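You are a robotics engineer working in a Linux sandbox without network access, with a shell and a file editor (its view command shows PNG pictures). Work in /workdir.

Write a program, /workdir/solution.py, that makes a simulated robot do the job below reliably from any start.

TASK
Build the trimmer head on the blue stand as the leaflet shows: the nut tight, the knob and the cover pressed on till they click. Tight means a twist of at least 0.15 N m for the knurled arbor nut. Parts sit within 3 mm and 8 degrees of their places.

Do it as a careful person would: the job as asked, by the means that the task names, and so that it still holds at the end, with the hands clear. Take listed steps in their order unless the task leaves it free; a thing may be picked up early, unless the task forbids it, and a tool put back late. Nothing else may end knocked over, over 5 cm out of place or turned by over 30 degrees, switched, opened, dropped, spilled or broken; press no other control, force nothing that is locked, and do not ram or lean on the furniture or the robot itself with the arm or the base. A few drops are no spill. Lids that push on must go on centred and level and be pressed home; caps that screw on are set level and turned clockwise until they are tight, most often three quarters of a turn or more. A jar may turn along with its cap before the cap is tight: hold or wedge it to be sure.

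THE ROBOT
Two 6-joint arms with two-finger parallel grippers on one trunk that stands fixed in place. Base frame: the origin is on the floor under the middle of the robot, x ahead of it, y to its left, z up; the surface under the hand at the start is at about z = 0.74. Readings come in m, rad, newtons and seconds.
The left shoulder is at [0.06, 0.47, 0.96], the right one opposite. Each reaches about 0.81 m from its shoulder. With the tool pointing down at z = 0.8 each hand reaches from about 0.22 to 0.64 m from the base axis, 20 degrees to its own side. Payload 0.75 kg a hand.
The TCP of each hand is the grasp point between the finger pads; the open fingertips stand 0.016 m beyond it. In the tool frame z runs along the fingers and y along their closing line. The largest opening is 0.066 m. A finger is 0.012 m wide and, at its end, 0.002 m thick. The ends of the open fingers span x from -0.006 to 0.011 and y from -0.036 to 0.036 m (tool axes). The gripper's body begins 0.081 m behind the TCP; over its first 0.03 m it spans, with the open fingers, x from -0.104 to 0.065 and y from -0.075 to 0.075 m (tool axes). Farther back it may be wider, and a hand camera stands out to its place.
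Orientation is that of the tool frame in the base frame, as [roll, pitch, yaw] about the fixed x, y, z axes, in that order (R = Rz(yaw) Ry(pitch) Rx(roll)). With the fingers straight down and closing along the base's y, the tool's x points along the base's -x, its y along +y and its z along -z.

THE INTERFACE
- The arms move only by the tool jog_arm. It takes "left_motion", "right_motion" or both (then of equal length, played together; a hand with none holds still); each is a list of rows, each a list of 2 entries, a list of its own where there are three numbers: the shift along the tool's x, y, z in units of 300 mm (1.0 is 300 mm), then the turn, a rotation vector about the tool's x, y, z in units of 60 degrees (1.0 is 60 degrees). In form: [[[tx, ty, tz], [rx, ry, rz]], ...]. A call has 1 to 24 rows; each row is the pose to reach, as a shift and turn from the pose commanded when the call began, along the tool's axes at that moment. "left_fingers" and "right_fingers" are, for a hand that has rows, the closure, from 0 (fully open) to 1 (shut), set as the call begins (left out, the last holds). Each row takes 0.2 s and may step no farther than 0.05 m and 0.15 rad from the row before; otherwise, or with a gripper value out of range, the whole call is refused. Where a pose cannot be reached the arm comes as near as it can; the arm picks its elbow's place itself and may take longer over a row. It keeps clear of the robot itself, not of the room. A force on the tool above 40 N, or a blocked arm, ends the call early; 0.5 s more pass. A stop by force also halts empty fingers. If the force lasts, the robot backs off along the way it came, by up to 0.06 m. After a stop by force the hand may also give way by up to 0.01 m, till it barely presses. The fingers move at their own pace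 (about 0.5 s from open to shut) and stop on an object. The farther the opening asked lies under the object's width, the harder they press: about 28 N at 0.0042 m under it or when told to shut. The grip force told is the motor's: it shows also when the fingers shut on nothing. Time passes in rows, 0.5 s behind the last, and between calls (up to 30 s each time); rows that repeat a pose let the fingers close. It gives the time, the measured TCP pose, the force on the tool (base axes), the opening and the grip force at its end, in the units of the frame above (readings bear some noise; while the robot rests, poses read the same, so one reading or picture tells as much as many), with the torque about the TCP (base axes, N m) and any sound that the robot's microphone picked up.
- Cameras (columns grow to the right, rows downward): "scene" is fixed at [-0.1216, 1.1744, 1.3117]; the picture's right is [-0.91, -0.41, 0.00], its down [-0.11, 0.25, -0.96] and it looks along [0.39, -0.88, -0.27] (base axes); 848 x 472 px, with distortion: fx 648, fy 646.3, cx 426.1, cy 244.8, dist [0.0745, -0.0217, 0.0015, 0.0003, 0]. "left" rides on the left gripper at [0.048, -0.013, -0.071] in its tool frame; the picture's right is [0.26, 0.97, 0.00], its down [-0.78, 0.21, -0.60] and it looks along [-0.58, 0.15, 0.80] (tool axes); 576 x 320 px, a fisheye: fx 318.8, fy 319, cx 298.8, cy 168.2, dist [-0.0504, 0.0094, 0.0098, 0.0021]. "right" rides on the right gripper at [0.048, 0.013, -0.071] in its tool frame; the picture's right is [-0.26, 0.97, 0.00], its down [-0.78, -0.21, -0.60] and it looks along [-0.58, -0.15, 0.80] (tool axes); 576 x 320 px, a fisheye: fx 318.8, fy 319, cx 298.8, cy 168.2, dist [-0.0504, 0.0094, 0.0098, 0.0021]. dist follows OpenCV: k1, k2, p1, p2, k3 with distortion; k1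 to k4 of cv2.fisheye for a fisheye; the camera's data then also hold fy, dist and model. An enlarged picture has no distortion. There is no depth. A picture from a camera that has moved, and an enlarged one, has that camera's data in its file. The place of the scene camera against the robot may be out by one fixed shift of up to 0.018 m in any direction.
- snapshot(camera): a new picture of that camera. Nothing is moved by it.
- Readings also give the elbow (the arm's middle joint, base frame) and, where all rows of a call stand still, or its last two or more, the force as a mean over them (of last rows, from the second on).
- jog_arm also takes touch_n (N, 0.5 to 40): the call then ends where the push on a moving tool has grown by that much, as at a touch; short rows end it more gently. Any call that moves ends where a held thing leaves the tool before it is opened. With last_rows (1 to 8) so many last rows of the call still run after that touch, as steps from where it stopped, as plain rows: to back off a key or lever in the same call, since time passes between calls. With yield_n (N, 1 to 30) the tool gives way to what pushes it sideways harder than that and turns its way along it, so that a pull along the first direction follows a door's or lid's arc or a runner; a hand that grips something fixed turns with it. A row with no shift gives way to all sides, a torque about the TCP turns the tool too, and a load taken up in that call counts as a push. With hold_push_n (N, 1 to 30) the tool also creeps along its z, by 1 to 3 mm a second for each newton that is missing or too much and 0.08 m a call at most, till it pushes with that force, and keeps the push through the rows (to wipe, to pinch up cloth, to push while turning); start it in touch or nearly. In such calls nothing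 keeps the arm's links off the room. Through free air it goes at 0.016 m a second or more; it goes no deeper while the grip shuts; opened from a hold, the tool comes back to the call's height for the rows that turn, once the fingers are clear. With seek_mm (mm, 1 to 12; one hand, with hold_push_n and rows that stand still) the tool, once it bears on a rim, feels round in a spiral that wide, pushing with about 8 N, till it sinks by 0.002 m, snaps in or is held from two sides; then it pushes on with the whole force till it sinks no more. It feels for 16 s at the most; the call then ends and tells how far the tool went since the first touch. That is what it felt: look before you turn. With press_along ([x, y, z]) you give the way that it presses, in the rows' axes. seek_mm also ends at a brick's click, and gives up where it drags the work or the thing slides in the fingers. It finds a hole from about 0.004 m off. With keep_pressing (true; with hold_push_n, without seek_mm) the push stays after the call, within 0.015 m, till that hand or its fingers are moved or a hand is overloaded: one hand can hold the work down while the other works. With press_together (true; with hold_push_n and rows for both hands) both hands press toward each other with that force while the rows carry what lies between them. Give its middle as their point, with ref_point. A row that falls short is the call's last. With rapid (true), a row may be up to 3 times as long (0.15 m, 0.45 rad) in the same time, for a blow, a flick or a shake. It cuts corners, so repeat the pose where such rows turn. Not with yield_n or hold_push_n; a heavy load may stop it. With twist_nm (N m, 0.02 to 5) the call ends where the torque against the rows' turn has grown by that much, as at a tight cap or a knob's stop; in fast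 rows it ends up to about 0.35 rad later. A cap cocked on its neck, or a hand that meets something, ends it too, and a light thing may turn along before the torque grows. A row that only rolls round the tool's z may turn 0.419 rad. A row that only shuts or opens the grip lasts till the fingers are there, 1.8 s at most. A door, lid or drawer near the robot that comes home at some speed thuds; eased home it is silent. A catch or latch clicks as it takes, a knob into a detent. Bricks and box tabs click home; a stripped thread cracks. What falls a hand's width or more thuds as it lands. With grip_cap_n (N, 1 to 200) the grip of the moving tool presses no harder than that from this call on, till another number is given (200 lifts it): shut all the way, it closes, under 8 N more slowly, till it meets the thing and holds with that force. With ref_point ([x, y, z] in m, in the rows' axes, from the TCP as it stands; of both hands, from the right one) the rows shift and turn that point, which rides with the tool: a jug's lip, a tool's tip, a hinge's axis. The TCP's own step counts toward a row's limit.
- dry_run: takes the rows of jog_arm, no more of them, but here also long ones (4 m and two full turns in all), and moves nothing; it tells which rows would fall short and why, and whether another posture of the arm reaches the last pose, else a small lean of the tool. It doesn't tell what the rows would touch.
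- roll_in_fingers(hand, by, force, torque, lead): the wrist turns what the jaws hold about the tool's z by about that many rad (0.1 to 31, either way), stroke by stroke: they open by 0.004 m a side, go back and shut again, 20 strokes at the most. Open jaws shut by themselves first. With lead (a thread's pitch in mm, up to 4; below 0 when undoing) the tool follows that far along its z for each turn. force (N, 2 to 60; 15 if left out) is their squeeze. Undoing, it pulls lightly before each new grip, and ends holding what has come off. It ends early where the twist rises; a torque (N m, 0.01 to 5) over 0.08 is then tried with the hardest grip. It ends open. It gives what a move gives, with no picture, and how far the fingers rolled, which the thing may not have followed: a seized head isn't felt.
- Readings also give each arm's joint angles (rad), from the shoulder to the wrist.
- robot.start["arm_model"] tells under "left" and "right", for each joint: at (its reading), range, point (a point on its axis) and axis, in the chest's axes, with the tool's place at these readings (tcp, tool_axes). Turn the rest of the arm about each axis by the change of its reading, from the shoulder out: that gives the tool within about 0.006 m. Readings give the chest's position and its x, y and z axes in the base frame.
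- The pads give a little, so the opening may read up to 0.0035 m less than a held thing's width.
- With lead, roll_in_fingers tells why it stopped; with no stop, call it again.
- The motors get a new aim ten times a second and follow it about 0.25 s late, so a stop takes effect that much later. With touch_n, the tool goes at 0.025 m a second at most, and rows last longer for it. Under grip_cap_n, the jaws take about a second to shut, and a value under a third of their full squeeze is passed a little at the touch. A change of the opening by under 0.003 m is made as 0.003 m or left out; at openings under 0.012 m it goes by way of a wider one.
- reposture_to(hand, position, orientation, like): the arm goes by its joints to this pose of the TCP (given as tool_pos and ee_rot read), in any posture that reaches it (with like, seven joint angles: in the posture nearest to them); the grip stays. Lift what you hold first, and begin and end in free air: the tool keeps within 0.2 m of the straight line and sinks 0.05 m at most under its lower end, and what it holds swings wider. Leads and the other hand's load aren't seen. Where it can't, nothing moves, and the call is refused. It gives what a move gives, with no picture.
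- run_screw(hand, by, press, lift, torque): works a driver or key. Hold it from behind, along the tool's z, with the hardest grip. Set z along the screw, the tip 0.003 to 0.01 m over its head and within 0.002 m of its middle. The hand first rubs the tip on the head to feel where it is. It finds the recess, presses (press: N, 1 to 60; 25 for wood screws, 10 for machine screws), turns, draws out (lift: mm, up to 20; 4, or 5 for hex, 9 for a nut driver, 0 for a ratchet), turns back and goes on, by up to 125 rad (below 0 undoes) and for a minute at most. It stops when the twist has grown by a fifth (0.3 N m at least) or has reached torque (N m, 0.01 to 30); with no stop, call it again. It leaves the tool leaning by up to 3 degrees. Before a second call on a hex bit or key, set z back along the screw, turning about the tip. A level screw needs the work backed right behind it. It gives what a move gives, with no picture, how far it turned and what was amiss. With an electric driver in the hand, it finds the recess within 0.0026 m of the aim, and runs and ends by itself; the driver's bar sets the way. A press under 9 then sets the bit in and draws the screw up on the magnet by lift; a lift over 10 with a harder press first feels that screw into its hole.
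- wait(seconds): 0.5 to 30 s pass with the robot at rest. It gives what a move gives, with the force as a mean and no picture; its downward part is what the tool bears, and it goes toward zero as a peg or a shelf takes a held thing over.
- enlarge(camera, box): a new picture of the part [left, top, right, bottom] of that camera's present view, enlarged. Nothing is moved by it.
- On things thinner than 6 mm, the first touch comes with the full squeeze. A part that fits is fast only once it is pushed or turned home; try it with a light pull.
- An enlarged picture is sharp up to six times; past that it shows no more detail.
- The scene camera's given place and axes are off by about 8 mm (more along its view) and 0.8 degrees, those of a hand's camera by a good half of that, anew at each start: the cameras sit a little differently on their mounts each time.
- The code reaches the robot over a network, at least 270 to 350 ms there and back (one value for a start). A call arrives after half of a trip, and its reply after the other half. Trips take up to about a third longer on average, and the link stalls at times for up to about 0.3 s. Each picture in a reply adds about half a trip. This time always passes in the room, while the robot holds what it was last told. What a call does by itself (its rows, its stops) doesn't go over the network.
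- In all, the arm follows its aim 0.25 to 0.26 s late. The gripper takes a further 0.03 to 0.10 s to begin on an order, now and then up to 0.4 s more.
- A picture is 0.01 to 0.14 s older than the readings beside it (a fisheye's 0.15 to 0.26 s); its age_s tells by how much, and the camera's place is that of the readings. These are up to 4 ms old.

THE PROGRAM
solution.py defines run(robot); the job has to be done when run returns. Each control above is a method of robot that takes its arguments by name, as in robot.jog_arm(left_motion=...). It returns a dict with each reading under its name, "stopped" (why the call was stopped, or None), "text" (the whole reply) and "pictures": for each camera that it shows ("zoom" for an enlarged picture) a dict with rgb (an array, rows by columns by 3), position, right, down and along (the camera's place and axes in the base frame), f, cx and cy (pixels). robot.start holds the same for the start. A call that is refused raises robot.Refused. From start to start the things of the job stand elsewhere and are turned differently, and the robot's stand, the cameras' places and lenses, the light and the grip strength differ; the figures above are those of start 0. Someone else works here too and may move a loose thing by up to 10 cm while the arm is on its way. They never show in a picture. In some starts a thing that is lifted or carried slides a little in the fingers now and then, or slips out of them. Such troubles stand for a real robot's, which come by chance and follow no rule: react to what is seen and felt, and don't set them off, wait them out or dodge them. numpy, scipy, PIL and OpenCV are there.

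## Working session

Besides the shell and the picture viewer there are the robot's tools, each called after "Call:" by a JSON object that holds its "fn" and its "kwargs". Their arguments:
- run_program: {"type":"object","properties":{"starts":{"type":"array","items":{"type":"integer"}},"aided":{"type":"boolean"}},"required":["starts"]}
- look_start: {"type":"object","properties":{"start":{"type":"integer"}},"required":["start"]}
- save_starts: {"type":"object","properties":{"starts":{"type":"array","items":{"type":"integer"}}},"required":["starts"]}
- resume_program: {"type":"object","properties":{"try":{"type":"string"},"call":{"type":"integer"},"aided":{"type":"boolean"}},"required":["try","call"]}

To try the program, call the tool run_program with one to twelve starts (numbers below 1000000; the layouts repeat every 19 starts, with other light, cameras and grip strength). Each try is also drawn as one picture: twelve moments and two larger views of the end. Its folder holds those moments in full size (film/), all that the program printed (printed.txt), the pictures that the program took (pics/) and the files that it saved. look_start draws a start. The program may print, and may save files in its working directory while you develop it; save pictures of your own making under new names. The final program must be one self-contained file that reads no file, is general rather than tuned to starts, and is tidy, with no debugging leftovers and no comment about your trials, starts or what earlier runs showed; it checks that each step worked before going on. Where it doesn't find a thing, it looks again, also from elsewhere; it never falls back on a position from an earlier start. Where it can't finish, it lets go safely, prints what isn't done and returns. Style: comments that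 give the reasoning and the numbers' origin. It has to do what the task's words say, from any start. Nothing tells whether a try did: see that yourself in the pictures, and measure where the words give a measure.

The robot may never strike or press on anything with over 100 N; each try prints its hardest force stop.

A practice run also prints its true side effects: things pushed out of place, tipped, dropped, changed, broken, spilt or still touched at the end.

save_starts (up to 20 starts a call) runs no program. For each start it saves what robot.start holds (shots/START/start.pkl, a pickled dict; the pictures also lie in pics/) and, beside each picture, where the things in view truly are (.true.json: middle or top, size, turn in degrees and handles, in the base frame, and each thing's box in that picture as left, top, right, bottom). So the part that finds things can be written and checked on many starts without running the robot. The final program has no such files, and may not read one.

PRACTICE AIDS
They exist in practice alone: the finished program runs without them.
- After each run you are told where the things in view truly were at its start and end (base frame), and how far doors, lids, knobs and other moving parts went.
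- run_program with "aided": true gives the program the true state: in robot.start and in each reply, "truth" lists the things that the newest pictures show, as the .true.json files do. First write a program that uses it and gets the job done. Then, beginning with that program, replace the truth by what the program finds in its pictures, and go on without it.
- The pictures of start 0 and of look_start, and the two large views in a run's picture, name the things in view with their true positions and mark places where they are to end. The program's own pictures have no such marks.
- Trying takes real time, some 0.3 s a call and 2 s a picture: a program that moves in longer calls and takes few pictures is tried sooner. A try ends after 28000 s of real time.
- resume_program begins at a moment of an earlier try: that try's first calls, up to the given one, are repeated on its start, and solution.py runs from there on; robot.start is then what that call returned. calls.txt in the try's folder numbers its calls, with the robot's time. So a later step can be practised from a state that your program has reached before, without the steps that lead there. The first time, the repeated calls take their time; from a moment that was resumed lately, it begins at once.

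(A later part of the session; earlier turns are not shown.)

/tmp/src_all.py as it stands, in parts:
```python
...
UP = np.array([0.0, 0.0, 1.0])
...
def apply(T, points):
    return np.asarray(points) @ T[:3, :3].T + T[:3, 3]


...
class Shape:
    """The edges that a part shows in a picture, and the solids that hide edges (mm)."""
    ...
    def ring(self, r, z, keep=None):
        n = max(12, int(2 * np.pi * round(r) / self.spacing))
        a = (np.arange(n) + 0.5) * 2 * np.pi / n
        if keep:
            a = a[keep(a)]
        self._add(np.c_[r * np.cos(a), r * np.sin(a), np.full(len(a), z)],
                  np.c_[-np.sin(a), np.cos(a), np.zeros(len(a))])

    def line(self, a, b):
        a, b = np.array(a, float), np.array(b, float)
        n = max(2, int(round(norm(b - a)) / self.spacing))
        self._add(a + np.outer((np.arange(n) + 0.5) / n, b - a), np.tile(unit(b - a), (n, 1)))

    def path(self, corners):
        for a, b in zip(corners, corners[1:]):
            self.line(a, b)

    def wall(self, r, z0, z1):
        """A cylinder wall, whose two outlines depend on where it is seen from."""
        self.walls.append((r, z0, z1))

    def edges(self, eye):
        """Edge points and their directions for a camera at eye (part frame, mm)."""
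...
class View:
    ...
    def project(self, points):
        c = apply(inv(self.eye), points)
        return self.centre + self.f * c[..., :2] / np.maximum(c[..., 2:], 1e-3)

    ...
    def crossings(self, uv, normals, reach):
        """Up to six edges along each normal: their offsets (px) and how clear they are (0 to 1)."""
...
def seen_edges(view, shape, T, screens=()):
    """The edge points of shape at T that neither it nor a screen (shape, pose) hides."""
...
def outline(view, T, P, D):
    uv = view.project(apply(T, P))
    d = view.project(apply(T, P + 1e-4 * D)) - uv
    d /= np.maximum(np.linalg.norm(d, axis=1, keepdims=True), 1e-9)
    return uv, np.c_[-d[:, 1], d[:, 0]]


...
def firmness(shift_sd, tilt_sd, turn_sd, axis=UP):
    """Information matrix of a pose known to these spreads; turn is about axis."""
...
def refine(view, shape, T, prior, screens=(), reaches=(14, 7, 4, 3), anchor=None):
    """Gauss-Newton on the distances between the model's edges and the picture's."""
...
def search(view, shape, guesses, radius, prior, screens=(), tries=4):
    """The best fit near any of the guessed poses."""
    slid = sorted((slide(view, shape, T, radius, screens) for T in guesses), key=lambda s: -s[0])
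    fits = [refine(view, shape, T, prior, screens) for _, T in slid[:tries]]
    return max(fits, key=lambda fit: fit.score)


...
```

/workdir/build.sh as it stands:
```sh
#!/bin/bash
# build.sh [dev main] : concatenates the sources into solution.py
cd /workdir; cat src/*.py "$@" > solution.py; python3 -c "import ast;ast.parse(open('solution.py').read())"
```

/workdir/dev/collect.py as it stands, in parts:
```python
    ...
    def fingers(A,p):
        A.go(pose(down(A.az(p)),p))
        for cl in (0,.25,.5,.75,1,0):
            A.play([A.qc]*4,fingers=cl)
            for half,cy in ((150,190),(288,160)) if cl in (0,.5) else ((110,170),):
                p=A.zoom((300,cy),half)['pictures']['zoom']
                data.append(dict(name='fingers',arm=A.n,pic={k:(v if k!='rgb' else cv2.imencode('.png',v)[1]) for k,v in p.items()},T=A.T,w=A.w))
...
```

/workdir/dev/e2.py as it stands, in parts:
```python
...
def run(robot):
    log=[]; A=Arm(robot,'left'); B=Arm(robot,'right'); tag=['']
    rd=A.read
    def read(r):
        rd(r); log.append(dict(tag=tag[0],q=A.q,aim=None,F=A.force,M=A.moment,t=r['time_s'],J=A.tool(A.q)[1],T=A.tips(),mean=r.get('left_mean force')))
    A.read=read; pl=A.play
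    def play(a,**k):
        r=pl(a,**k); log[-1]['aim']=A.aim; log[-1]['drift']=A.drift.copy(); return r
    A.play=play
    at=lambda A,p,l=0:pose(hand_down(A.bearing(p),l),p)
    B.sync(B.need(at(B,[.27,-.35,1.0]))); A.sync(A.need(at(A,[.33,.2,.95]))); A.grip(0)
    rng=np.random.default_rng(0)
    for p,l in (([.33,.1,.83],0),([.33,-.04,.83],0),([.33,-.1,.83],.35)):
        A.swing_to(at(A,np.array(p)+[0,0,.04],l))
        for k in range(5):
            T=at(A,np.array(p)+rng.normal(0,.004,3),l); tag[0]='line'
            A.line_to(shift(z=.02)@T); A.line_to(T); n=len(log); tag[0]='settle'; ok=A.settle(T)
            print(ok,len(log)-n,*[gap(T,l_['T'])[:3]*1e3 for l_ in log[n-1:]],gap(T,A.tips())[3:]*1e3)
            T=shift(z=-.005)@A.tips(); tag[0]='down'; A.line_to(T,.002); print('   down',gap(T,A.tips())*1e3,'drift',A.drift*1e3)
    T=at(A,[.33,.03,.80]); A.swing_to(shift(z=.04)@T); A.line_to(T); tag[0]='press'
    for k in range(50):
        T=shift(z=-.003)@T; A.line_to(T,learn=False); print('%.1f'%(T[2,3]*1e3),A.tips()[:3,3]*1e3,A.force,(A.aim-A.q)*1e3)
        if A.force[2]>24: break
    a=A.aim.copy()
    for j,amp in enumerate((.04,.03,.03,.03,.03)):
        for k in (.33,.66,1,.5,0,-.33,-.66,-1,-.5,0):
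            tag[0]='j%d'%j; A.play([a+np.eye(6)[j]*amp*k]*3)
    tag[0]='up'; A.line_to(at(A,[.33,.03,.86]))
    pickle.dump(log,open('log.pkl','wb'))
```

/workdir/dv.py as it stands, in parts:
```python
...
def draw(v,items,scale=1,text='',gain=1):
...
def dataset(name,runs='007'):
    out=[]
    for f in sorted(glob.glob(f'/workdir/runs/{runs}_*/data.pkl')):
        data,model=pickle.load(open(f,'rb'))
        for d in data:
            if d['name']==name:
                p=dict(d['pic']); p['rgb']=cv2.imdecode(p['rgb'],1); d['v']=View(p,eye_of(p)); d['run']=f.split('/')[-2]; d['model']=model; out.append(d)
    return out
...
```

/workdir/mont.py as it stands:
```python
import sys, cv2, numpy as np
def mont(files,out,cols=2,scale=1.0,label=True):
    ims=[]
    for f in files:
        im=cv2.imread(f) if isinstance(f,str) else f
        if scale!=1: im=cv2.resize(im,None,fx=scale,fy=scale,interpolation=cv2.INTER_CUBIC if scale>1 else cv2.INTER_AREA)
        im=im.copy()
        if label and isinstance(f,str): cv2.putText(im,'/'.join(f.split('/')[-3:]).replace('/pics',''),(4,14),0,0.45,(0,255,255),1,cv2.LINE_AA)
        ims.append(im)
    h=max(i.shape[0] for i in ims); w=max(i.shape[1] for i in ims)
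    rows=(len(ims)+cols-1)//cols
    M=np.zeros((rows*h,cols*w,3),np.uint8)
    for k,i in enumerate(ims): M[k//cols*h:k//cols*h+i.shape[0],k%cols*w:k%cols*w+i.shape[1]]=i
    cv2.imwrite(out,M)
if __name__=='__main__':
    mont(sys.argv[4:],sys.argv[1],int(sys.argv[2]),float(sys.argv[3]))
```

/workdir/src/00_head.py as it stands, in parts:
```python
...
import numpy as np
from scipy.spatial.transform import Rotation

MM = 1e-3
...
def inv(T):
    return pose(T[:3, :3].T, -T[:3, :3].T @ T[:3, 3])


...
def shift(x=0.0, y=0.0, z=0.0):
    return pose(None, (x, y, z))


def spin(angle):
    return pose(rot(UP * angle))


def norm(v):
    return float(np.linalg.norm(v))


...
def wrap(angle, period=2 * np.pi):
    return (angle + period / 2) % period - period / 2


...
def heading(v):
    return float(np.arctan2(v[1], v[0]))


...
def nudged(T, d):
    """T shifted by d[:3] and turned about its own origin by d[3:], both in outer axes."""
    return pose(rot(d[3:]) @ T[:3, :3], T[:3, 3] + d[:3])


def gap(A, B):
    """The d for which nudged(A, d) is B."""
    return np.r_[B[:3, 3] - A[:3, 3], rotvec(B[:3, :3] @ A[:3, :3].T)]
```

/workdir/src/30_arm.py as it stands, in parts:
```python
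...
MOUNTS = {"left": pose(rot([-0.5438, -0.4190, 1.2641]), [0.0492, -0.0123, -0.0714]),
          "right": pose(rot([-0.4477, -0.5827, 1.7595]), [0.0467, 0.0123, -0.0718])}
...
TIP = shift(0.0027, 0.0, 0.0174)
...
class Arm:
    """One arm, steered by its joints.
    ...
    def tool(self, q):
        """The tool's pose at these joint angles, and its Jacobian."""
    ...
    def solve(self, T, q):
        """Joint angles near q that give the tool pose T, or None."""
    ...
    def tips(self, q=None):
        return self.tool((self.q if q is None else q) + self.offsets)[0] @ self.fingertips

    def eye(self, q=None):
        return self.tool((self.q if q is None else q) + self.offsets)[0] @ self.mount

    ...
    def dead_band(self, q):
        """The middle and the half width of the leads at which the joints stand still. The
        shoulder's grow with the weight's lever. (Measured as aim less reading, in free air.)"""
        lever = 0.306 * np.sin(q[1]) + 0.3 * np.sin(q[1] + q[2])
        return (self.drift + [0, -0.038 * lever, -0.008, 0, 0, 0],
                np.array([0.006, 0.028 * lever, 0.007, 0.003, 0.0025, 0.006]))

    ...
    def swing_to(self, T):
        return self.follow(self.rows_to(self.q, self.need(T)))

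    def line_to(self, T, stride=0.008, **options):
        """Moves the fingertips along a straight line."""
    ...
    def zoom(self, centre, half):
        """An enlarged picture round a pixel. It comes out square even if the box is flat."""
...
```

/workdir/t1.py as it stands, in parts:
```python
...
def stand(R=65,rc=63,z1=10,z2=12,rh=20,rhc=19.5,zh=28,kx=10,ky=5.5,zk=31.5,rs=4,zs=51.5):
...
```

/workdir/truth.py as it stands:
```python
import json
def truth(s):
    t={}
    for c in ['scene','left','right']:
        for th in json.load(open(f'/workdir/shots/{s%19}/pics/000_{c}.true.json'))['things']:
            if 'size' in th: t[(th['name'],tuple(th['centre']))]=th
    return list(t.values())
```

```bash
cd /workdir && sed -n 8,12p runs/010_start3/calls.txt; python3 - <<'E'
s=open('dev/e2.py').read()
a=s.index("    for p,l in"); b=s.index("    pickle.dump")
s=s[:a]+'''    T=at(A,[.33,-.05,.85]); A.swing_to(at(A,[.33,.0,.9])); A.line_to(T); q0=A.q; a0=A.q+A.dead_band(A.q)[0]; E=np.eye(6)
    def series(name,f,n=12):
        out=[]
        for k in range(n): f(k); out.append(A.q-q0)
        out=np.array(out)*1e3; print(name)
        for j in (0,1,2,3,4,5): print('  ',j,out[:,j])
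    series('hold1',lambda k:A.play([a0]))
    series('hold10',lambda k:A.play([a0]*10),6)
    series('twist',lambda k:A.play([a0+E[5]*.03*(k%2)]))
    series('tiny twist',lambda k:A.play([a0+E[5]*.001*(k%2)]))
    series('pitch',lambda k:A.play([a0+E[4]*.02*(k%2)]),16)
    series('pitch+hold',lambda k:A.play([a0+E[4]*.02*(k%2)]*8),16)
    series('shoulder',lambda k:A.play([a0+E[1]*.008*(k%2)]),12)
    def rep(k):
        T=A.tool(a0+E[4]*.02*(k%2))[0]
        A.read(robot.reposture_to(hand='left',position=list(T[:3,3]),orientation=list(Rotation.from_matrix(T[:3,:3]).as_euler('xyz')),like=list(np.insert(a0,2,0))))
    series('reposture',rep,12)
'''+s[b:]
open('dev/e4.py','w').write(s)
E
./build.sh dev/e4.py
```

```text
8 11.7 s jog_arm
9 12.9 s jog_arm
10 14.1 s jog_arm
11 15.3 s jog_arm
12 16.5 s jog_arm
```

Call:
{"fn": "run_program", "kwargs": {"starts": [3]}}

```text
start 3: the program ran to its end; ended at 142 s after 103 calls; force stops 0; side effects: none; picture: runs/011_start3/film.png
truly, at the start (base frame, m): arbor stand middle [0.478, -0.036, 0.766], turned 93.0 degrees; head housing middle [0.54, 0.22, 0.77], turned 73.0 degrees; line eyelet middle [0.531, 0.118, 0.759], turned 72.0 degrees; line eyelet middle [0.391, 0.119, 0.759], turned -130.0 degrees; clamp washer middle [0.393, 0.262, 0.758], turned -86.0 degrees; bump spring middle [0.397, -0.198, 0.763], turned 42.0 degrees; wound line spool middle [0.566, -0.155, 0.774], turned -78.0 degrees; knurled arbor nut middle [0.443, 0.099, 0.757], turned -72.0 degrees; bump knob middle [0.415, -0.262, 0.76], turned 79.0 degrees; head cover middle [0.537, -0.327, 0.761], turned 121.0 degrees; housing board middle [0.455, 0.206, 0.748], turned -86.0 degrees; spool board middle [0.484,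 -0.253, 0.744], turned -86.0 degrees
truly, at the end (base frame, m): arbor stand middle [0.478, -0.036, 0.766], turned 93.0 degrees; head housing middle [0.54, 0.22, 0.77], turned 73.0 degrees; line eyelet middle [0.531, 0.118, 0.759], turned 72.0 degrees; line eyelet middle [0.391, 0.119, 0.759], turned -130.0 degrees; clamp washer middle [0.393, 0.262, 0.758], turned -86.0 degrees; bump spring middle [0.397, -0.198, 0.763], turned 42.0 degrees; wound line spool middle [0.566, -0.155, 0.774], turned -78.0 degrees; knurled arbor nut middle [0.443, 0.099, 0.757], turned -72.0 degrees; bump knob middle [0.415, -0.262, 0.76], turned 79.0 degrees; head cover middle [0.537, -0.327, 0.761], turned 121.0 degrees; spool board middle [0.484, -0.253, 0.744], turned -86.0 degrees; housing board middle [0.455, 0.206, 0.748], turned -86.0 degrees; trimmer head leaflet middle [0.762, -0.069, 0.873], turned -78.0 degrees
  -6.4 -12.9 -15.1 -17.5 -23.4 -19.2  -2.  -21.5 -22.5 -16.2  -0.3]
   5 [ 0.2 24.1  7.6 23.7  7.4 21.4  8.  29.   6.8 23.8  7.3 23.9]
tiny twist
   0 [-0.3  0.1 -0.1  0.   0.   0.1 -0.  -0.2 -0.2 -0.3  0.2  0.2]
   1 [-10.   -8.1  -8.   -9.7  -9.7  -8.6  -8.1  -7.6  -9.5  -8.2  -8.8  -8.8]
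   2 [-2.  -0.1 14.7 18.  18.  12.3 11.3 10.3 14.  12.1 19.3 19.3]
   3 [-0.9 -1.   1.   1.   1.   1.1  1.   1.   1.   1.  -0.  -0. ]
   4 [  9.    1.2  -7.7  -8.3  -8.3   0.3   0.8   1.3  -2.5  -8.9 -12.5 -12.5]
   5 [ 9.7 10.   0.9  1.   1.   1.2  1.   0.9  0.9  1.7  1.2  1.2]
pitch
   0 [ 0.2 -0.6 -0.6  0.1 -0.  -0.4 -0.6 -0.1 -0.4  0.2 -0.5 -0.5 -0.4 -0.3 -0.5 -0.2]
   1 [ -8.8  -7.   -9.   -8.5  -9.9  -9.8  -8.3 -10.3  -7.7  -5.7 -11.6  -6.7  -1.7  -7.9  -3.1  -7.5]
   2 [19.3 43.2 22.3 20.1 41.  22.7 18.1 20.5  6.5  5.7  5.2  9.5 14.  -1.2 10.2 33.5]
   3 [-0.   1.2  1.  -2.7 -2.9  1.3  1.  -0.8 -1.  -2.8 -1.  -2.8 -3.  -2.8 -1.  -2.7]
   4 [-12.5 -10.2  -9.4  15.4 -19.   13.1  -7.8   5.8  -3.8  18.    6.4  17.2  -9.3  23.2  -5.1   0. ]
   5 [1.2 0.4 0.4 1.  0.8 1.7 0.4 0.9 0.5 2.1 0.5 1.5 1.5 1.6 1.5 1.7]
pitch+hold
   0 [-0.3 -0.3 -0.1 -0.8 -0.5 -0.8 -0.7 -0.5 -0.1 -0.7 -0.4 -0.6 -0.4 -0.5 -0.1 -0.2]
   1 [ -3.9  -7.1  -8.5 -12.7 -10.8 -13.9 -14.8 -12.6 -13.5 -13.5 -17.  -14.8 -15.3 -15.3 -14.4 -13. ]
   2 [10.6 38.3 42.8 38.5 33.6 34.6 38.3 36.7 22.3 11.  17.  30.2 17.6 22.  36.6 34.9]
   3 [-3.   1.4  1.2 -0.8 -1.  -2.8 -1.  -1.8 -3.  -0.9 -1.  -0.7 -1.1 -0.8 -1.  -2.8]
   4 [ -8.7   3.8 -21.4   1.3 -18.8   2.3 -23.6  -5.1  -6.7  14.5  -4.    9.6 -14.3  12.3 -22.2  -0.9]
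   5 [0.6 1.8 1.8 0.2 0.4 0.1 1.2 1.4 1.8 1.3 1.5 1.4 0.5 0.5 1.8 0.7]
shoulder
   0 [-0.9 -0.6 -0.3 -0.7 -0.9 -0.9 -0.4 -0.2 -0.5 -0.4  0.   0.2]
   1 [-14.8 -13.1  -5.6  -1.1  -5.1  -3.6   0.5  -5.7  -5.8  -2.   -3.7  -2.4]
   2 [21.7 16.3 -5.  16.9 21.2 21.1 16.4 31.6 26.8 39.4 29.8 33.7]
   3 [-1.  -1.1 -1.  -1.  -0.9  1.   1.1 -2.9 -2.9 -0.9 -0.9  0.2]
   4 [ -6.9 -17.2   7.6 -15.7  -7.1 -13.5 -12.9 -14.9 -15.  -27.4 -16.  -15.3]
   5 [1.  1.3 0.7 0.3 0.  1.  1.6 1.6 0.4 0.4 0.9 2.2]
reposture
   0 [-0.3 -0.4 -0.3 -0.3  0.  -0.6 -0.3 -0.7 -0.4 -0.6 -0.8 -0. ]
   1 [-4.  -1.3 -6.3 -7.6 -5.1 -2.6 -7.5 -4.2 -7.6 -6.7 -4.9 -5.3]
   2 [30.5 19.  15.1 23.6  8.  23.8 11.2 20.6 21.  19.6 12.  29.2]
   3 [ 1.1 -0.8 -0.9 -2.8 -3.  -2.8  1.1 -0.8 -0.9 -0.8 -1.  -2.7]
   4 [-19.6   5.4  -1.8   7.   -2.9  -0.1   5.3   3.6  -5.4  12.1  -7.1   4.1]
   5 [0.6 0.6 0.7 1.6 1.9 0.3 1.8 1.3 1.6 0.4 0.1 1.9]
```

```bash
cd /workdir && head -42 runs/011_start3/printed.txt | cut -c1-200
```

```text
hold1
   0 [0.2 0.3 0.3 0.3 0.3 0.3 0.3 0.3 0.3 0.3 0.3 0.3]
   1 [6.6 3.1 3.1 3.1 3.1 3.1 3.1 3.1 3.1 3.1 3.1 3.1]
   2 [ 7.1 18.  18.  18.  18.  18.  18.  18.  18.  18.  18.  18. ]
   3 [-2.9 -2.9 -2.9 -2.9 -2.9 -2.9 -2.9 -2.9 -2.9 -2.9 -2.9 -2.9]
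   4 [ -8.7 -14.  -14.  -14.  -14.  -14.  -14.  -14.  -14.  -14.  -14.  -14. ]
   5 [1.  0.2 0.2 0.2 0.2 0.2 0.2 0.2 0.2 0.2 0.2 0.2]
hold10
   0 [0.3 0.3 0.3 0.3 0.3 0.3]
   1 [3.1 3.1 3.1 3.1 3.1 3.1]
   2 [18. 18. 18. 18. 18. 18.]
   3 [-2.9 -2.9 -2.9 -2.9 -2.9 -2.9]
   4 [-14. -14. -14. -14. -14. -14.]
   5 [0.2 0.2 0.2 0.2 0.2 0.2]
twist
   0 [ 0.3  0.2 -0.4 -0.2 -0.5 -0.5  0.1  0.1 -0.1 -0.1  0.4 -0.1]
   1 [  3.1   3.9   3.9   2.8   1.   -9.1 -12.4 -10.1  -7.7  -6.5  -8.6  -8.4]
   2 [18.  13.5 16.  19.2 23.4 41.4 43.6  2.1 34.1 35.9 35.8 12.6]
   3 [-2.9 -2.3 -0.8 -0.5  1.2  1.5  1.3 -3.   1.2  1.5  0.3  1.4]
   4 [-14.   -6.4 -12.9 -15.1 -17.5 -23.4 -19.2  -2.  -21.5 -22.5 -16.2  -0.3]
   5 [ 0.2 24.1  7.6 23.7  7.4 21.4  8.  29.   6.8 23.8  7.3 23.9]
tiny twist
   0 [-0.3  0.1 -0.1  0.   0.   0.1 -0.  -0.2 -0.2 -0.3  0.2  0.2]
   1 [-10.   -8.1  -8.   -9.7  -9.7  -8.6  -8.1  -7.6  -9.5  -8.2  -8.8  -8.8]
   2 [-2.  -0.1 14.7 18.  18.  12.3 11.3 10.3 14.  12.1 19.3 19.3]
   3 [-0.9 -1.   1.   1.   1.   1.1  1.   1.   1.   1.  -0.  -0. ]
   4 [  9.    1.2  -7.7  -8.3  -8.3   0.3   0.8   1.3  -2.5  -8.9 -12.5 -12.5]
   5 [ 9.7 10.   0.9  1.   1.   1.2  1.   0.9  0.9  1.7  1.2  1.2]
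pitch
   0 [ 0.2 -0.6 -0.6  0.1 -0.  -0.4 -0.6 -0.1 -0.4  0.2 -0.5 -0.5 -0.4 -0.3 -0.5 -0.2]
   1 [ -8.8  -7.   -9.   -8.5  -9.9  -9.8  -8.3 -10.3  -7.7  -5.7 -11.6  -6.7  -1.7  -7.9  -3.1  -7.5]
   2 [19.3 43.2 22.3 20.1 41.  22.7 18.1 20.5  6.5  5.7  5.2  9.5 14.  -1.2 10.2 33.5]
   3 [-0.   1.2  1.  -2.7 -2.9  1.3  1.  -0.8 -1.  -2.8 -1.  -2.8 -3.  -2.8 -1.  -2.7]
   4 [-12.5 -10.2  -9.4  15.4 -19.   13.1  -7.8   5.8  -3.8  18.    6.4  17.2  -9.3  23.2  -5.1   0. ]
   5 [1.2 0.4 0.4 1.  0.8 1.7 0.4 0.9 0.5 2.1 0.5 1.5 1.5 1.6 1.5 1.7]
pitch+hold
   0 [-0.3 -0.3 -0.1 -0.8 -0.5 -0.8 -0.7 -0.5 -0.1 -0.7 -0.4 -0.6 -0.4 -0.5 -0.1 -0.2]
   1 [ -3.9  -7.1  -8.5 -12.7 -10.8 -13.9 -14.8 -12.6 -13.5 -13.5 -17.  -14.8 -15.3 -15.3 -14.4 -13. ]
   2 [10.6 38.3 42.8 38.5 33.6 34.6 38.3 36.7 22.3 11.  17.  30.2 17.6 22.  36.6 34.9]
   3 [-3.   1.4  1.2 -0.8 -1.  -2.8 -1.  -1.8 -3.  -0.9 -1.  -0.7 -1.1 -0.8 -1.  -2.8]
   4 [ -8.7   3.8 -21.4   1.3 -18.8   2.3 -23.6  -5.1  -6.7  14.5  -4.    9.6 -14.3  12.3 -22.2  -0.9]
   5 [0.6 1.8 1.8 0.2 0.4 0.1 1.2 1.4 1.8 1.3 1.5 1.4 0.5 0.5 1.8 0.7]
```

```bash
cd /workdir
cat > t11.py <<'E'
from dv import *
ims=[]
for n,idx in (('fingers',(1,4)),('housing',(0,9)),('eyelet',(0,9,17)),('nut',(1,)),('washer',(1,)),('spring',(0,6)),('knob',(6,)),('spool',(0,7)),('cover',(0,7))):
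    D=dataset(n); ims+=[draw(D[i]['v'],[],text=n,gain=1.6 if n=='spool' else 1) for i in idx]
mont(ims,'v/a.png',4,.7)
E
python3 t11.py
```

```text
(no output)
```

View /workdir/v/a.png

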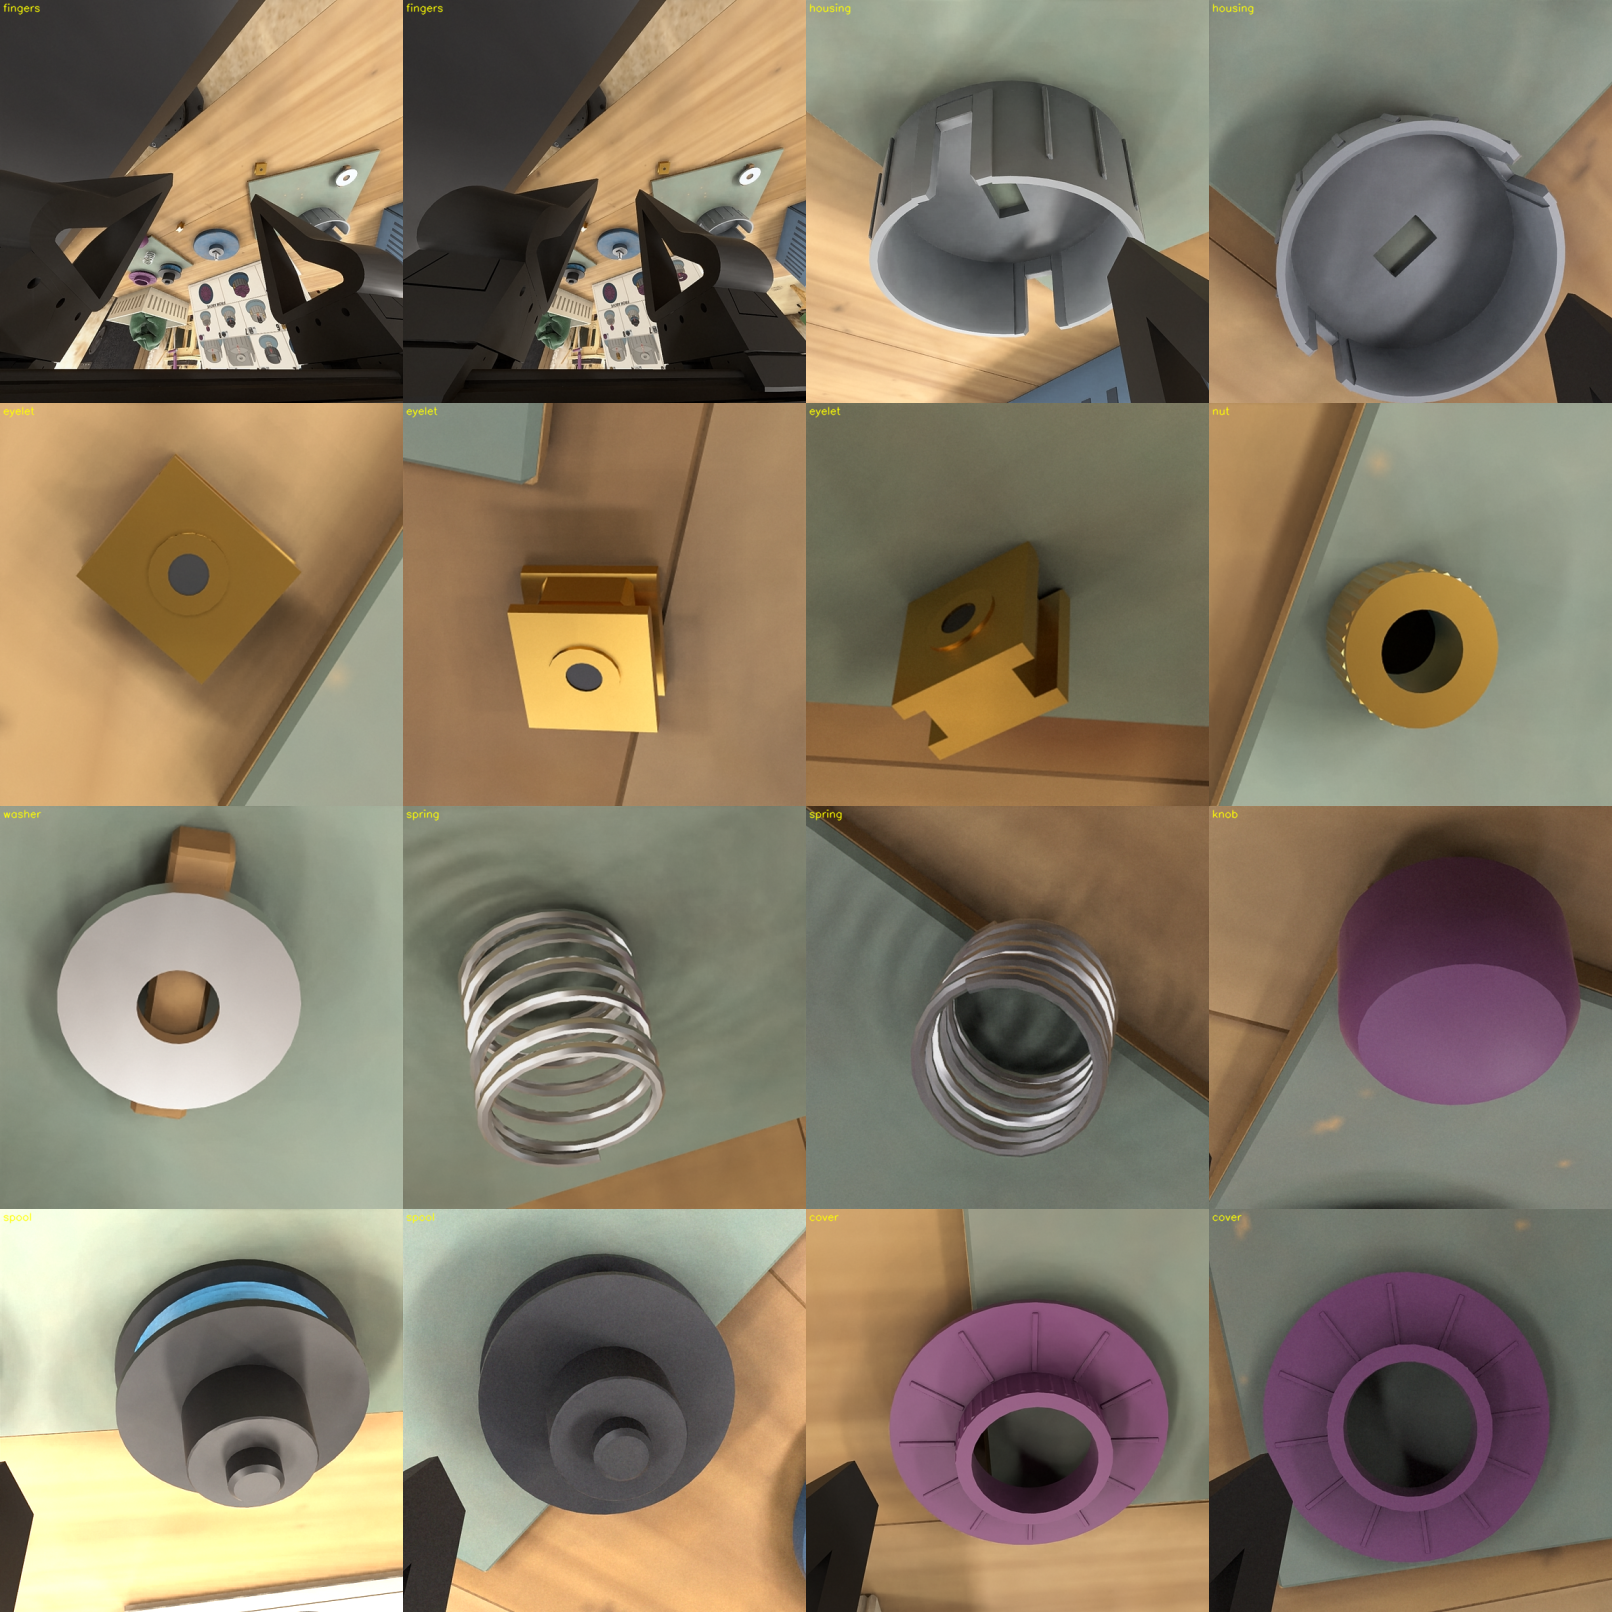

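```bash
cd /workdir && cat > src/15_parts.py <<'E'

def rectangle(shape, x, y, z):
    shape.path([(x, y, z), (-x, y, z), (-x, -y, z), (x, -y, z), (x, y, z)])


# The sizes below were measured by fitting the models to pictures taken from many sides.

def stand_shape():
    s = Shape("stand", 2.5, fold=2)
    for r, z in (65.7, 2), (65.7, 14), (63.7, 16), (20.75, 16), (20.75, 29.4), (20.3, 30):
        s.ring(r, z)
    s.wall(20.75, 16, 29.4)
    s.spacing = 1.2
    s.ring(3.95, 51.45)
    for x, y, z in (11, 5.95, 30), (11, 5.95, 33.4), (9.95, 4.95, 34.4):     # the key
        rectangle(s, x, y, z)
    s.tubes = [(0, 65.7, 0, 14), (0, 63.7, 0, 16), (0, 20.75, 0, 29.4), (0, 20.3, 0, 30),
               (0, 5, 0, 50.4), (0, 3.95, 0, 51.45)]
    s.boxes = [((-11, -5.95, 0), (11, 5.95, 33.4)), ((-9.95, -4.95, 0), (9.95, 4.95, 34.4))]
    return s


STAND = stand_shape()


class Fingers(Shape):
    """Both fingers at an opening (m), in the frame of their tips: two hollow wedges."""

    def __init__(self, opening):
        super().__init__("fingers", 1.3, fold=1)
        self.half = opening / MM / 2
        for side in (-1, 1):
            def corner(x, z, out=0.0):
                return x, side * (self.half + out - 0.097 * z), z
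            self.path([corner(-22.65, -51), corner(-5.05, 0), corner(5.05, 0), corner(14.25, -46)])
            self.path([corner(-12.61, -51), corner(-1.08, -17.78), corner(4.62, -46)])
            self.line(corner(5.05, 0, 1.65), corner(14.53, -46, 16.95))

    def holds(self, P, grow=0.0):
        x, y, back = P[..., 0], np.abs(P[..., 1]) - self.half, -P[..., 2]
        wedge = (x > -5.05 - 0.345 * back - grow) & (x < 5.05 + 0.2 * back + grow)
        knuckle = (np.hypot(x - 16, back - 60) < 15 + grow)
        return ((back > -grow) & (back < 100) & (wedge | knuckle)
                & (y > 0.097 * back - grow) & (y < 1.65 + 0.43 * back + grow))

E
cat > src/40_calibrate.py <<'E'

# ----------------------------------------------------------------------- calibration

TABLE = 0.74


def fit_fingers(arm):
    """The open fingertips' pose in the frame of the hand's camera."""
    view = arm.zoom((300, 190), 150)
    view.eye = MOUNTS[arm.side]
    guesses = [shift(z=z * MM) @ TIP for z in range(-12, 13, 3)]
    fit = search(view, Fingers(arm.width), guesses, 0.016, firmness(0.005, 0.01, 0.01))
    fit.T = inv(view.eye) @ fit.T
    return fit


def calibrate(sightings, fingers):
    """Finds each arm's joint offsets and camera mount from sightings of the level stand.

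    A sighting is (arm, joint readings, the stand's pose in the camera's frame, stay); those
    of one stay show the stand at one place. Gives each sighting's misfit in metres."""
    arms = list(fingers)
    stays = sorted({stay for *_, stay in sightings})
    guess = [np.r_[arm.offsets, gap(MOUNTS[arm.side], arm.mount)] for arm in arms]
    for stay in stays:
        T = [arm.eye(q) @ C for arm, q, C, s in sightings if s == stay][-1]
        guess.append([T[0, 3], T[1, 3], heading(T[:, 0])])

    def misfits(x):
        for arm, d in zip(arms, x[:12 * len(arms)].reshape(-1, 12)):
            arm.offsets, arm.mount = d[:6].copy(), nudged(MOUNTS[arm.side], d[6:])
            arm.fingertips = arm.mount @ fingers[arm]
        places = dict(zip(stays, x[12 * len(arms):].reshape(-1, 3)))
        misses = []
        for arm, q, C, stay in sightings:
            seen, (px, py, turn) = arm.eye(q) @ C, places[stay]
            turn = heading(seen[:, 0]) + wrap(turn - heading(seen[:, 0]), np.pi)
            misses.append(gap(shift(px, py, TABLE) @ spin(turn), seen))
        return np.array(misses)

    def residuals(x):
        # Spreads: of a fit to one picture, of the joints' errors, of the mounts, of the fingers.
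        parts = [(misfits(x) / [4e-4, 4e-4, 4e-4, 0.0025, 0.0025, 0.02]).ravel()]
        for arm, d in zip(arms, x[:12 * len(arms)].reshape(-1, 12)):
            parts += [d / np.repeat([0.04, 0.04, 0.008, 0.008], 3),
                      gap(TIP, arm.fingertips) / np.repeat([6e-4, 0.006], 3)]
        return np.concatenate(parts)

    x = least_squares(residuals, np.concatenate(guess), loss="soft_l1", f_scale=1.5, x_scale=0.01).x
    return np.linalg.norm(misfits(x)[:, :3], axis=1)

E
sed -i 's/^from scipy.spatial.transform import Rotation/from scipy.optimize import least_squares\nfrom scipy.spatial.transform import Rotation/' src/00_head.py
cat > t12.py <<'E'
from dv import *
O=pickle.load(open('standobs.pkl','rb')); FD=dataset('fingers'); out={}
class R: pass
for run in sorted({o['run'] for o in O}):
    r=R(); r.start=pickle.load(open(f'shots/{run.split("start")[1]}/start.pkl','rb')); arms={s:Arm(r,s) for s in('left','right')}; F={}
    for s,a in arms.items():
        d=[d for d in FD if d['run']==run and d['arm']==s][0]; a.zoom=lambda *x:d['v']; a.width=d['w']; f=fit_fingers(a); print('fingers',f.score); F[a]=f.T
    S=[]
    for o in O:
        if o['run']==run: C=o['C'].copy(); C[:3,3]*=1.012; S.append((arms[o['arm']],o['q'],C,0))
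    sub=[s for s in S if s[0].side=='left'][:5]+[s for s in S if s[0].side=='right'][:5]
    t=time.time(); m=calibrate(sub,F); P=np.array([(a.eye(q)@C)[:3,3] for a,q,C,_ in S]); print(time.time()-t,'subset -> all sd',P.std(0)*1e3,P.mean(0))
    m=calibrate(S,F); print(run,m.mean()*1e3,m.max()*1e3,[o['truth']['centre'] for o in O if o['run']==run][0],np.mean([(a.eye(q)@C)[:3,3] for a,q,C,_ in S],0))
    for s,a in arms.items(): out[run,s]=(a.offsets,a.mount,a.fingertips); print(a.offsets*1e3,gap(TIP,a.fingertips)*1e3)
pickle.dump(out,open('cal007.pkl','wb'))
E
python3 t12.py
```

```text
fingers 0.9501258285397527
fingers 0.8918779327590017
1.0440187454223633 subset -> all sd [0.3342 0.4161 0.259 ] [0.4481 0.0253 0.7399]
007_start0 0.39919099813893066 0.9548824477233302 [0.446, 0.033, 0.766] [0.448  0.0257 0.74  ]
[ 18.8374   6.3063 -13.1544  -0.1571 -22.5025  -1.7514] [ 0.2631  0.2996  0.1446 -1.5622  5.3841  2.0929]
[-18.405    1.193   -4.4486  -7.7512  54.0098 -13.8827] [ 0.4286 -0.0546 -0.4597 -0.4584  3.0336 -0.4139]
fingers 0.8795335646078938
fingers 0.8962448211599409
1.1703321933746338 subset -> all sd [0.395  0.3123 0.2205] [ 0.3515 -0.0393  0.74  ]
007_start11 0.39043677587177805 1.4173744385967395 [0.349, -0.038, 0.766] [ 0.3527 -0.039   0.74  ]
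[-10.1608  -0.8654   2.5035  27.6261 -17.8972 -26.8396] [ 0.2058  0.4162  0.0123 -3.4555  2.9319  0.2439]
[-24.6358  -1.6486   0.4923  42.7303   4.1759 -43.9186] [ 0.321  -0.2088 -0.0061  1.8779  5.8684 -0.8493]
fingers 0.8678873651241543
fingers 0.9219648342764108
1.4923558235168457 subset -> all sd [0.3448 0.2589 0.2197] [ 0.3855 -0.0095  0.74  ]
007_start18 0.36393989665480403 0.7586303180212037 [0.386, -0.009, 0.766] [ 0.3849 -0.01    0.74  ]
[ 1.0941  0.6733  0.5918  1.3144  0.0126 36.5718] [ 0.1717  0.3486 -0.1995 -2.4674  3.7147 -3.2008]
[-25.2737  -0.1811   1.4682  49.5158  25.1717  16.7029] [ 0.0631 -0.0029 -0.253   4.6457  2.8378  1.8628]
```

```bash
cd /workdir && cat >> dv.py <<'E'
class _R: pass
def arms_of(start):
    r=_R(); r.start=pickle.load(open(f'/workdir/shots/{int(start)%19}/start.pkl','rb')); return {s:Arm(r,s) for s in('left','right')}
def caldata(name):
    cal=pickle.load(open('/workdir/cal007.pkl','rb')); D=dataset(name); A={}
    for d in D:
        a=A.setdefault(d['run'],None) or arms_of(d['run'].split('start')[1]); A[d['run']]=a; a=a[d['arm']]
        a.offsets,a.mount,a.fingertips=cal[d['run'],d['arm']]; d['v'].eye=a.eye(d['q']); d['sc']=[(Fingers(d['w']),a.tips(d['q']))]
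    return D
def shape_fit2(make,par,obs,free,rounds=(6,4,3,3),level=True):
    """obs: dicts v,P(pose),sc,group; views of a group share their pose to 0.5 mm"""
    par=dict(par); m=len(free); G=sorted({o['group'] for o in obs})
    for reach in rounds:
        sh=make(**par); sh2=[make(**dict(par,**{f:par[f]+1e-4})) for f in free]; N=m+6*len(obs); H=np.zeros((N,N)); b=np.zeros(N)
        H[:m,:m]+=np.eye(m)*.5
        for i,o in enumerate(obs):
            v=o['v']; f=refine(v,sh,o['P'],firmness(.001,.01,.1 if sh.fold else 1e-3,o['P'][:3,2]),o['sc'],(reach,)); T=o['P']=f.T; o['score']=f.score
            eye=apply(inv(T),v.eye[:3,3])/MM; P,D=sh.edges(eye); Pv,_=seen_edges(v,sh,T,o['sc'])
            idx=np.array([np.abs(P*MM-p).sum(1).argmin() for p in Pv]); uv,n=outline(v,T,P[idx]*MM,D[idx]); of,c=v.crossings(uv,n,reach)
            like=c*np.exp(-.5*(of/(reach/2.2))**2); k=like.argmax(1); r=np.arange(len(k)); w=like[r,k]/4; e=of[r,k]; J=[]
            for s2 in sh2:
                P2=s2.edges(eye)[0]; J.append(((v.project(apply(T,P2[idx]*MM))-uv)*n).sum(1)/1e-4 if len(P2)==len(P) else 0*e)
            for d in np.eye(6)*1e-6: J.append(((v.project(apply(nudged(T,d),P[idx]*MM))-uv)*n).sum(1)/1e-6)
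            J=np.array(J).T; I=np.r_[np.arange(m),m+6*i+np.arange(6)]; H[np.ix_(I,I)]+=J.T@(w[:,None]*J); b[I]+=J.T@(w*e)
            I=I[m:]; H[np.ix_(I,I)]+=firmness(.02,.2,.2 if sh.fold else 1e-3,T[:3,2])
            if o.get('level'): H[I[3:5],I[3:5]]+=1/.004**2; b[I[3:5]]+=np.cross(T[:3,2],UP)[:2]/.004**2
        for g in G:
            ids=[i for i,o in enumerate(obs) if o['group']==g]; C=(np.eye(len(ids))-1/len(ids))/.0005**2
            for k in range(3):
                I=m+6*np.array(ids)+k; H[np.ix_(I,I)]+=C; b[I]-=C@[obs[i]['P'][k,3] for i in ids]
        x=np.linalg.solve(H,b)
        for f,d in zip(free,x): par[f]+=d
        for i,o in enumerate(obs): o['P']=nudged(o['P'],x[m+6*i:m+6*i+6])
    print(', '.join(f'{f}={par[f]:.2f}(±{e:.2f})' for f,e in zip(free,np.sqrt(np.diag(np.linalg.inv(H))))))
    print('scores',' '.join('%.2f'%o['score'] for o in obs),'z',[round(float(np.mean([o['P'][2,3] for o in obs if o['group']==g])),4) for g in G])
    return par
E
cat > t13.py <<'E'
from dv import *
D=caldata('spring')
print([d['truth'] for d in D[::5]])
mont([draw(D[i]['v'],[],gain=1.3) for i in (0,1,2,3,8,12)],'v/a.png',3,1)
E
python3 t13.py
```

```text
[{'name': 'bump spring', 'centre': [0.346, -0.144, 0.763], 'size': [0.027, 0.027, 0.028], 'yaw': 82.0, 'tilt': 0, 'foot_top_z': [0.749, 0.777]}, {'name': 'bump spring', 'centre': [0.321, -0.259, 0.763], 'size': [0.027, 0.027, 0.028], 'yaw': -119.0, 'tilt': 0, 'foot_top_z': [0.749, 0.777]}, {'name': 'bump spring', 'centre': [0.496, -0.2, 0.763], 'size': [0.027, 0.027, 0.028], 'yaw': 139.0, 'tilt': 0, 'foot_top_z': [0.749, 0.777]}]
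```

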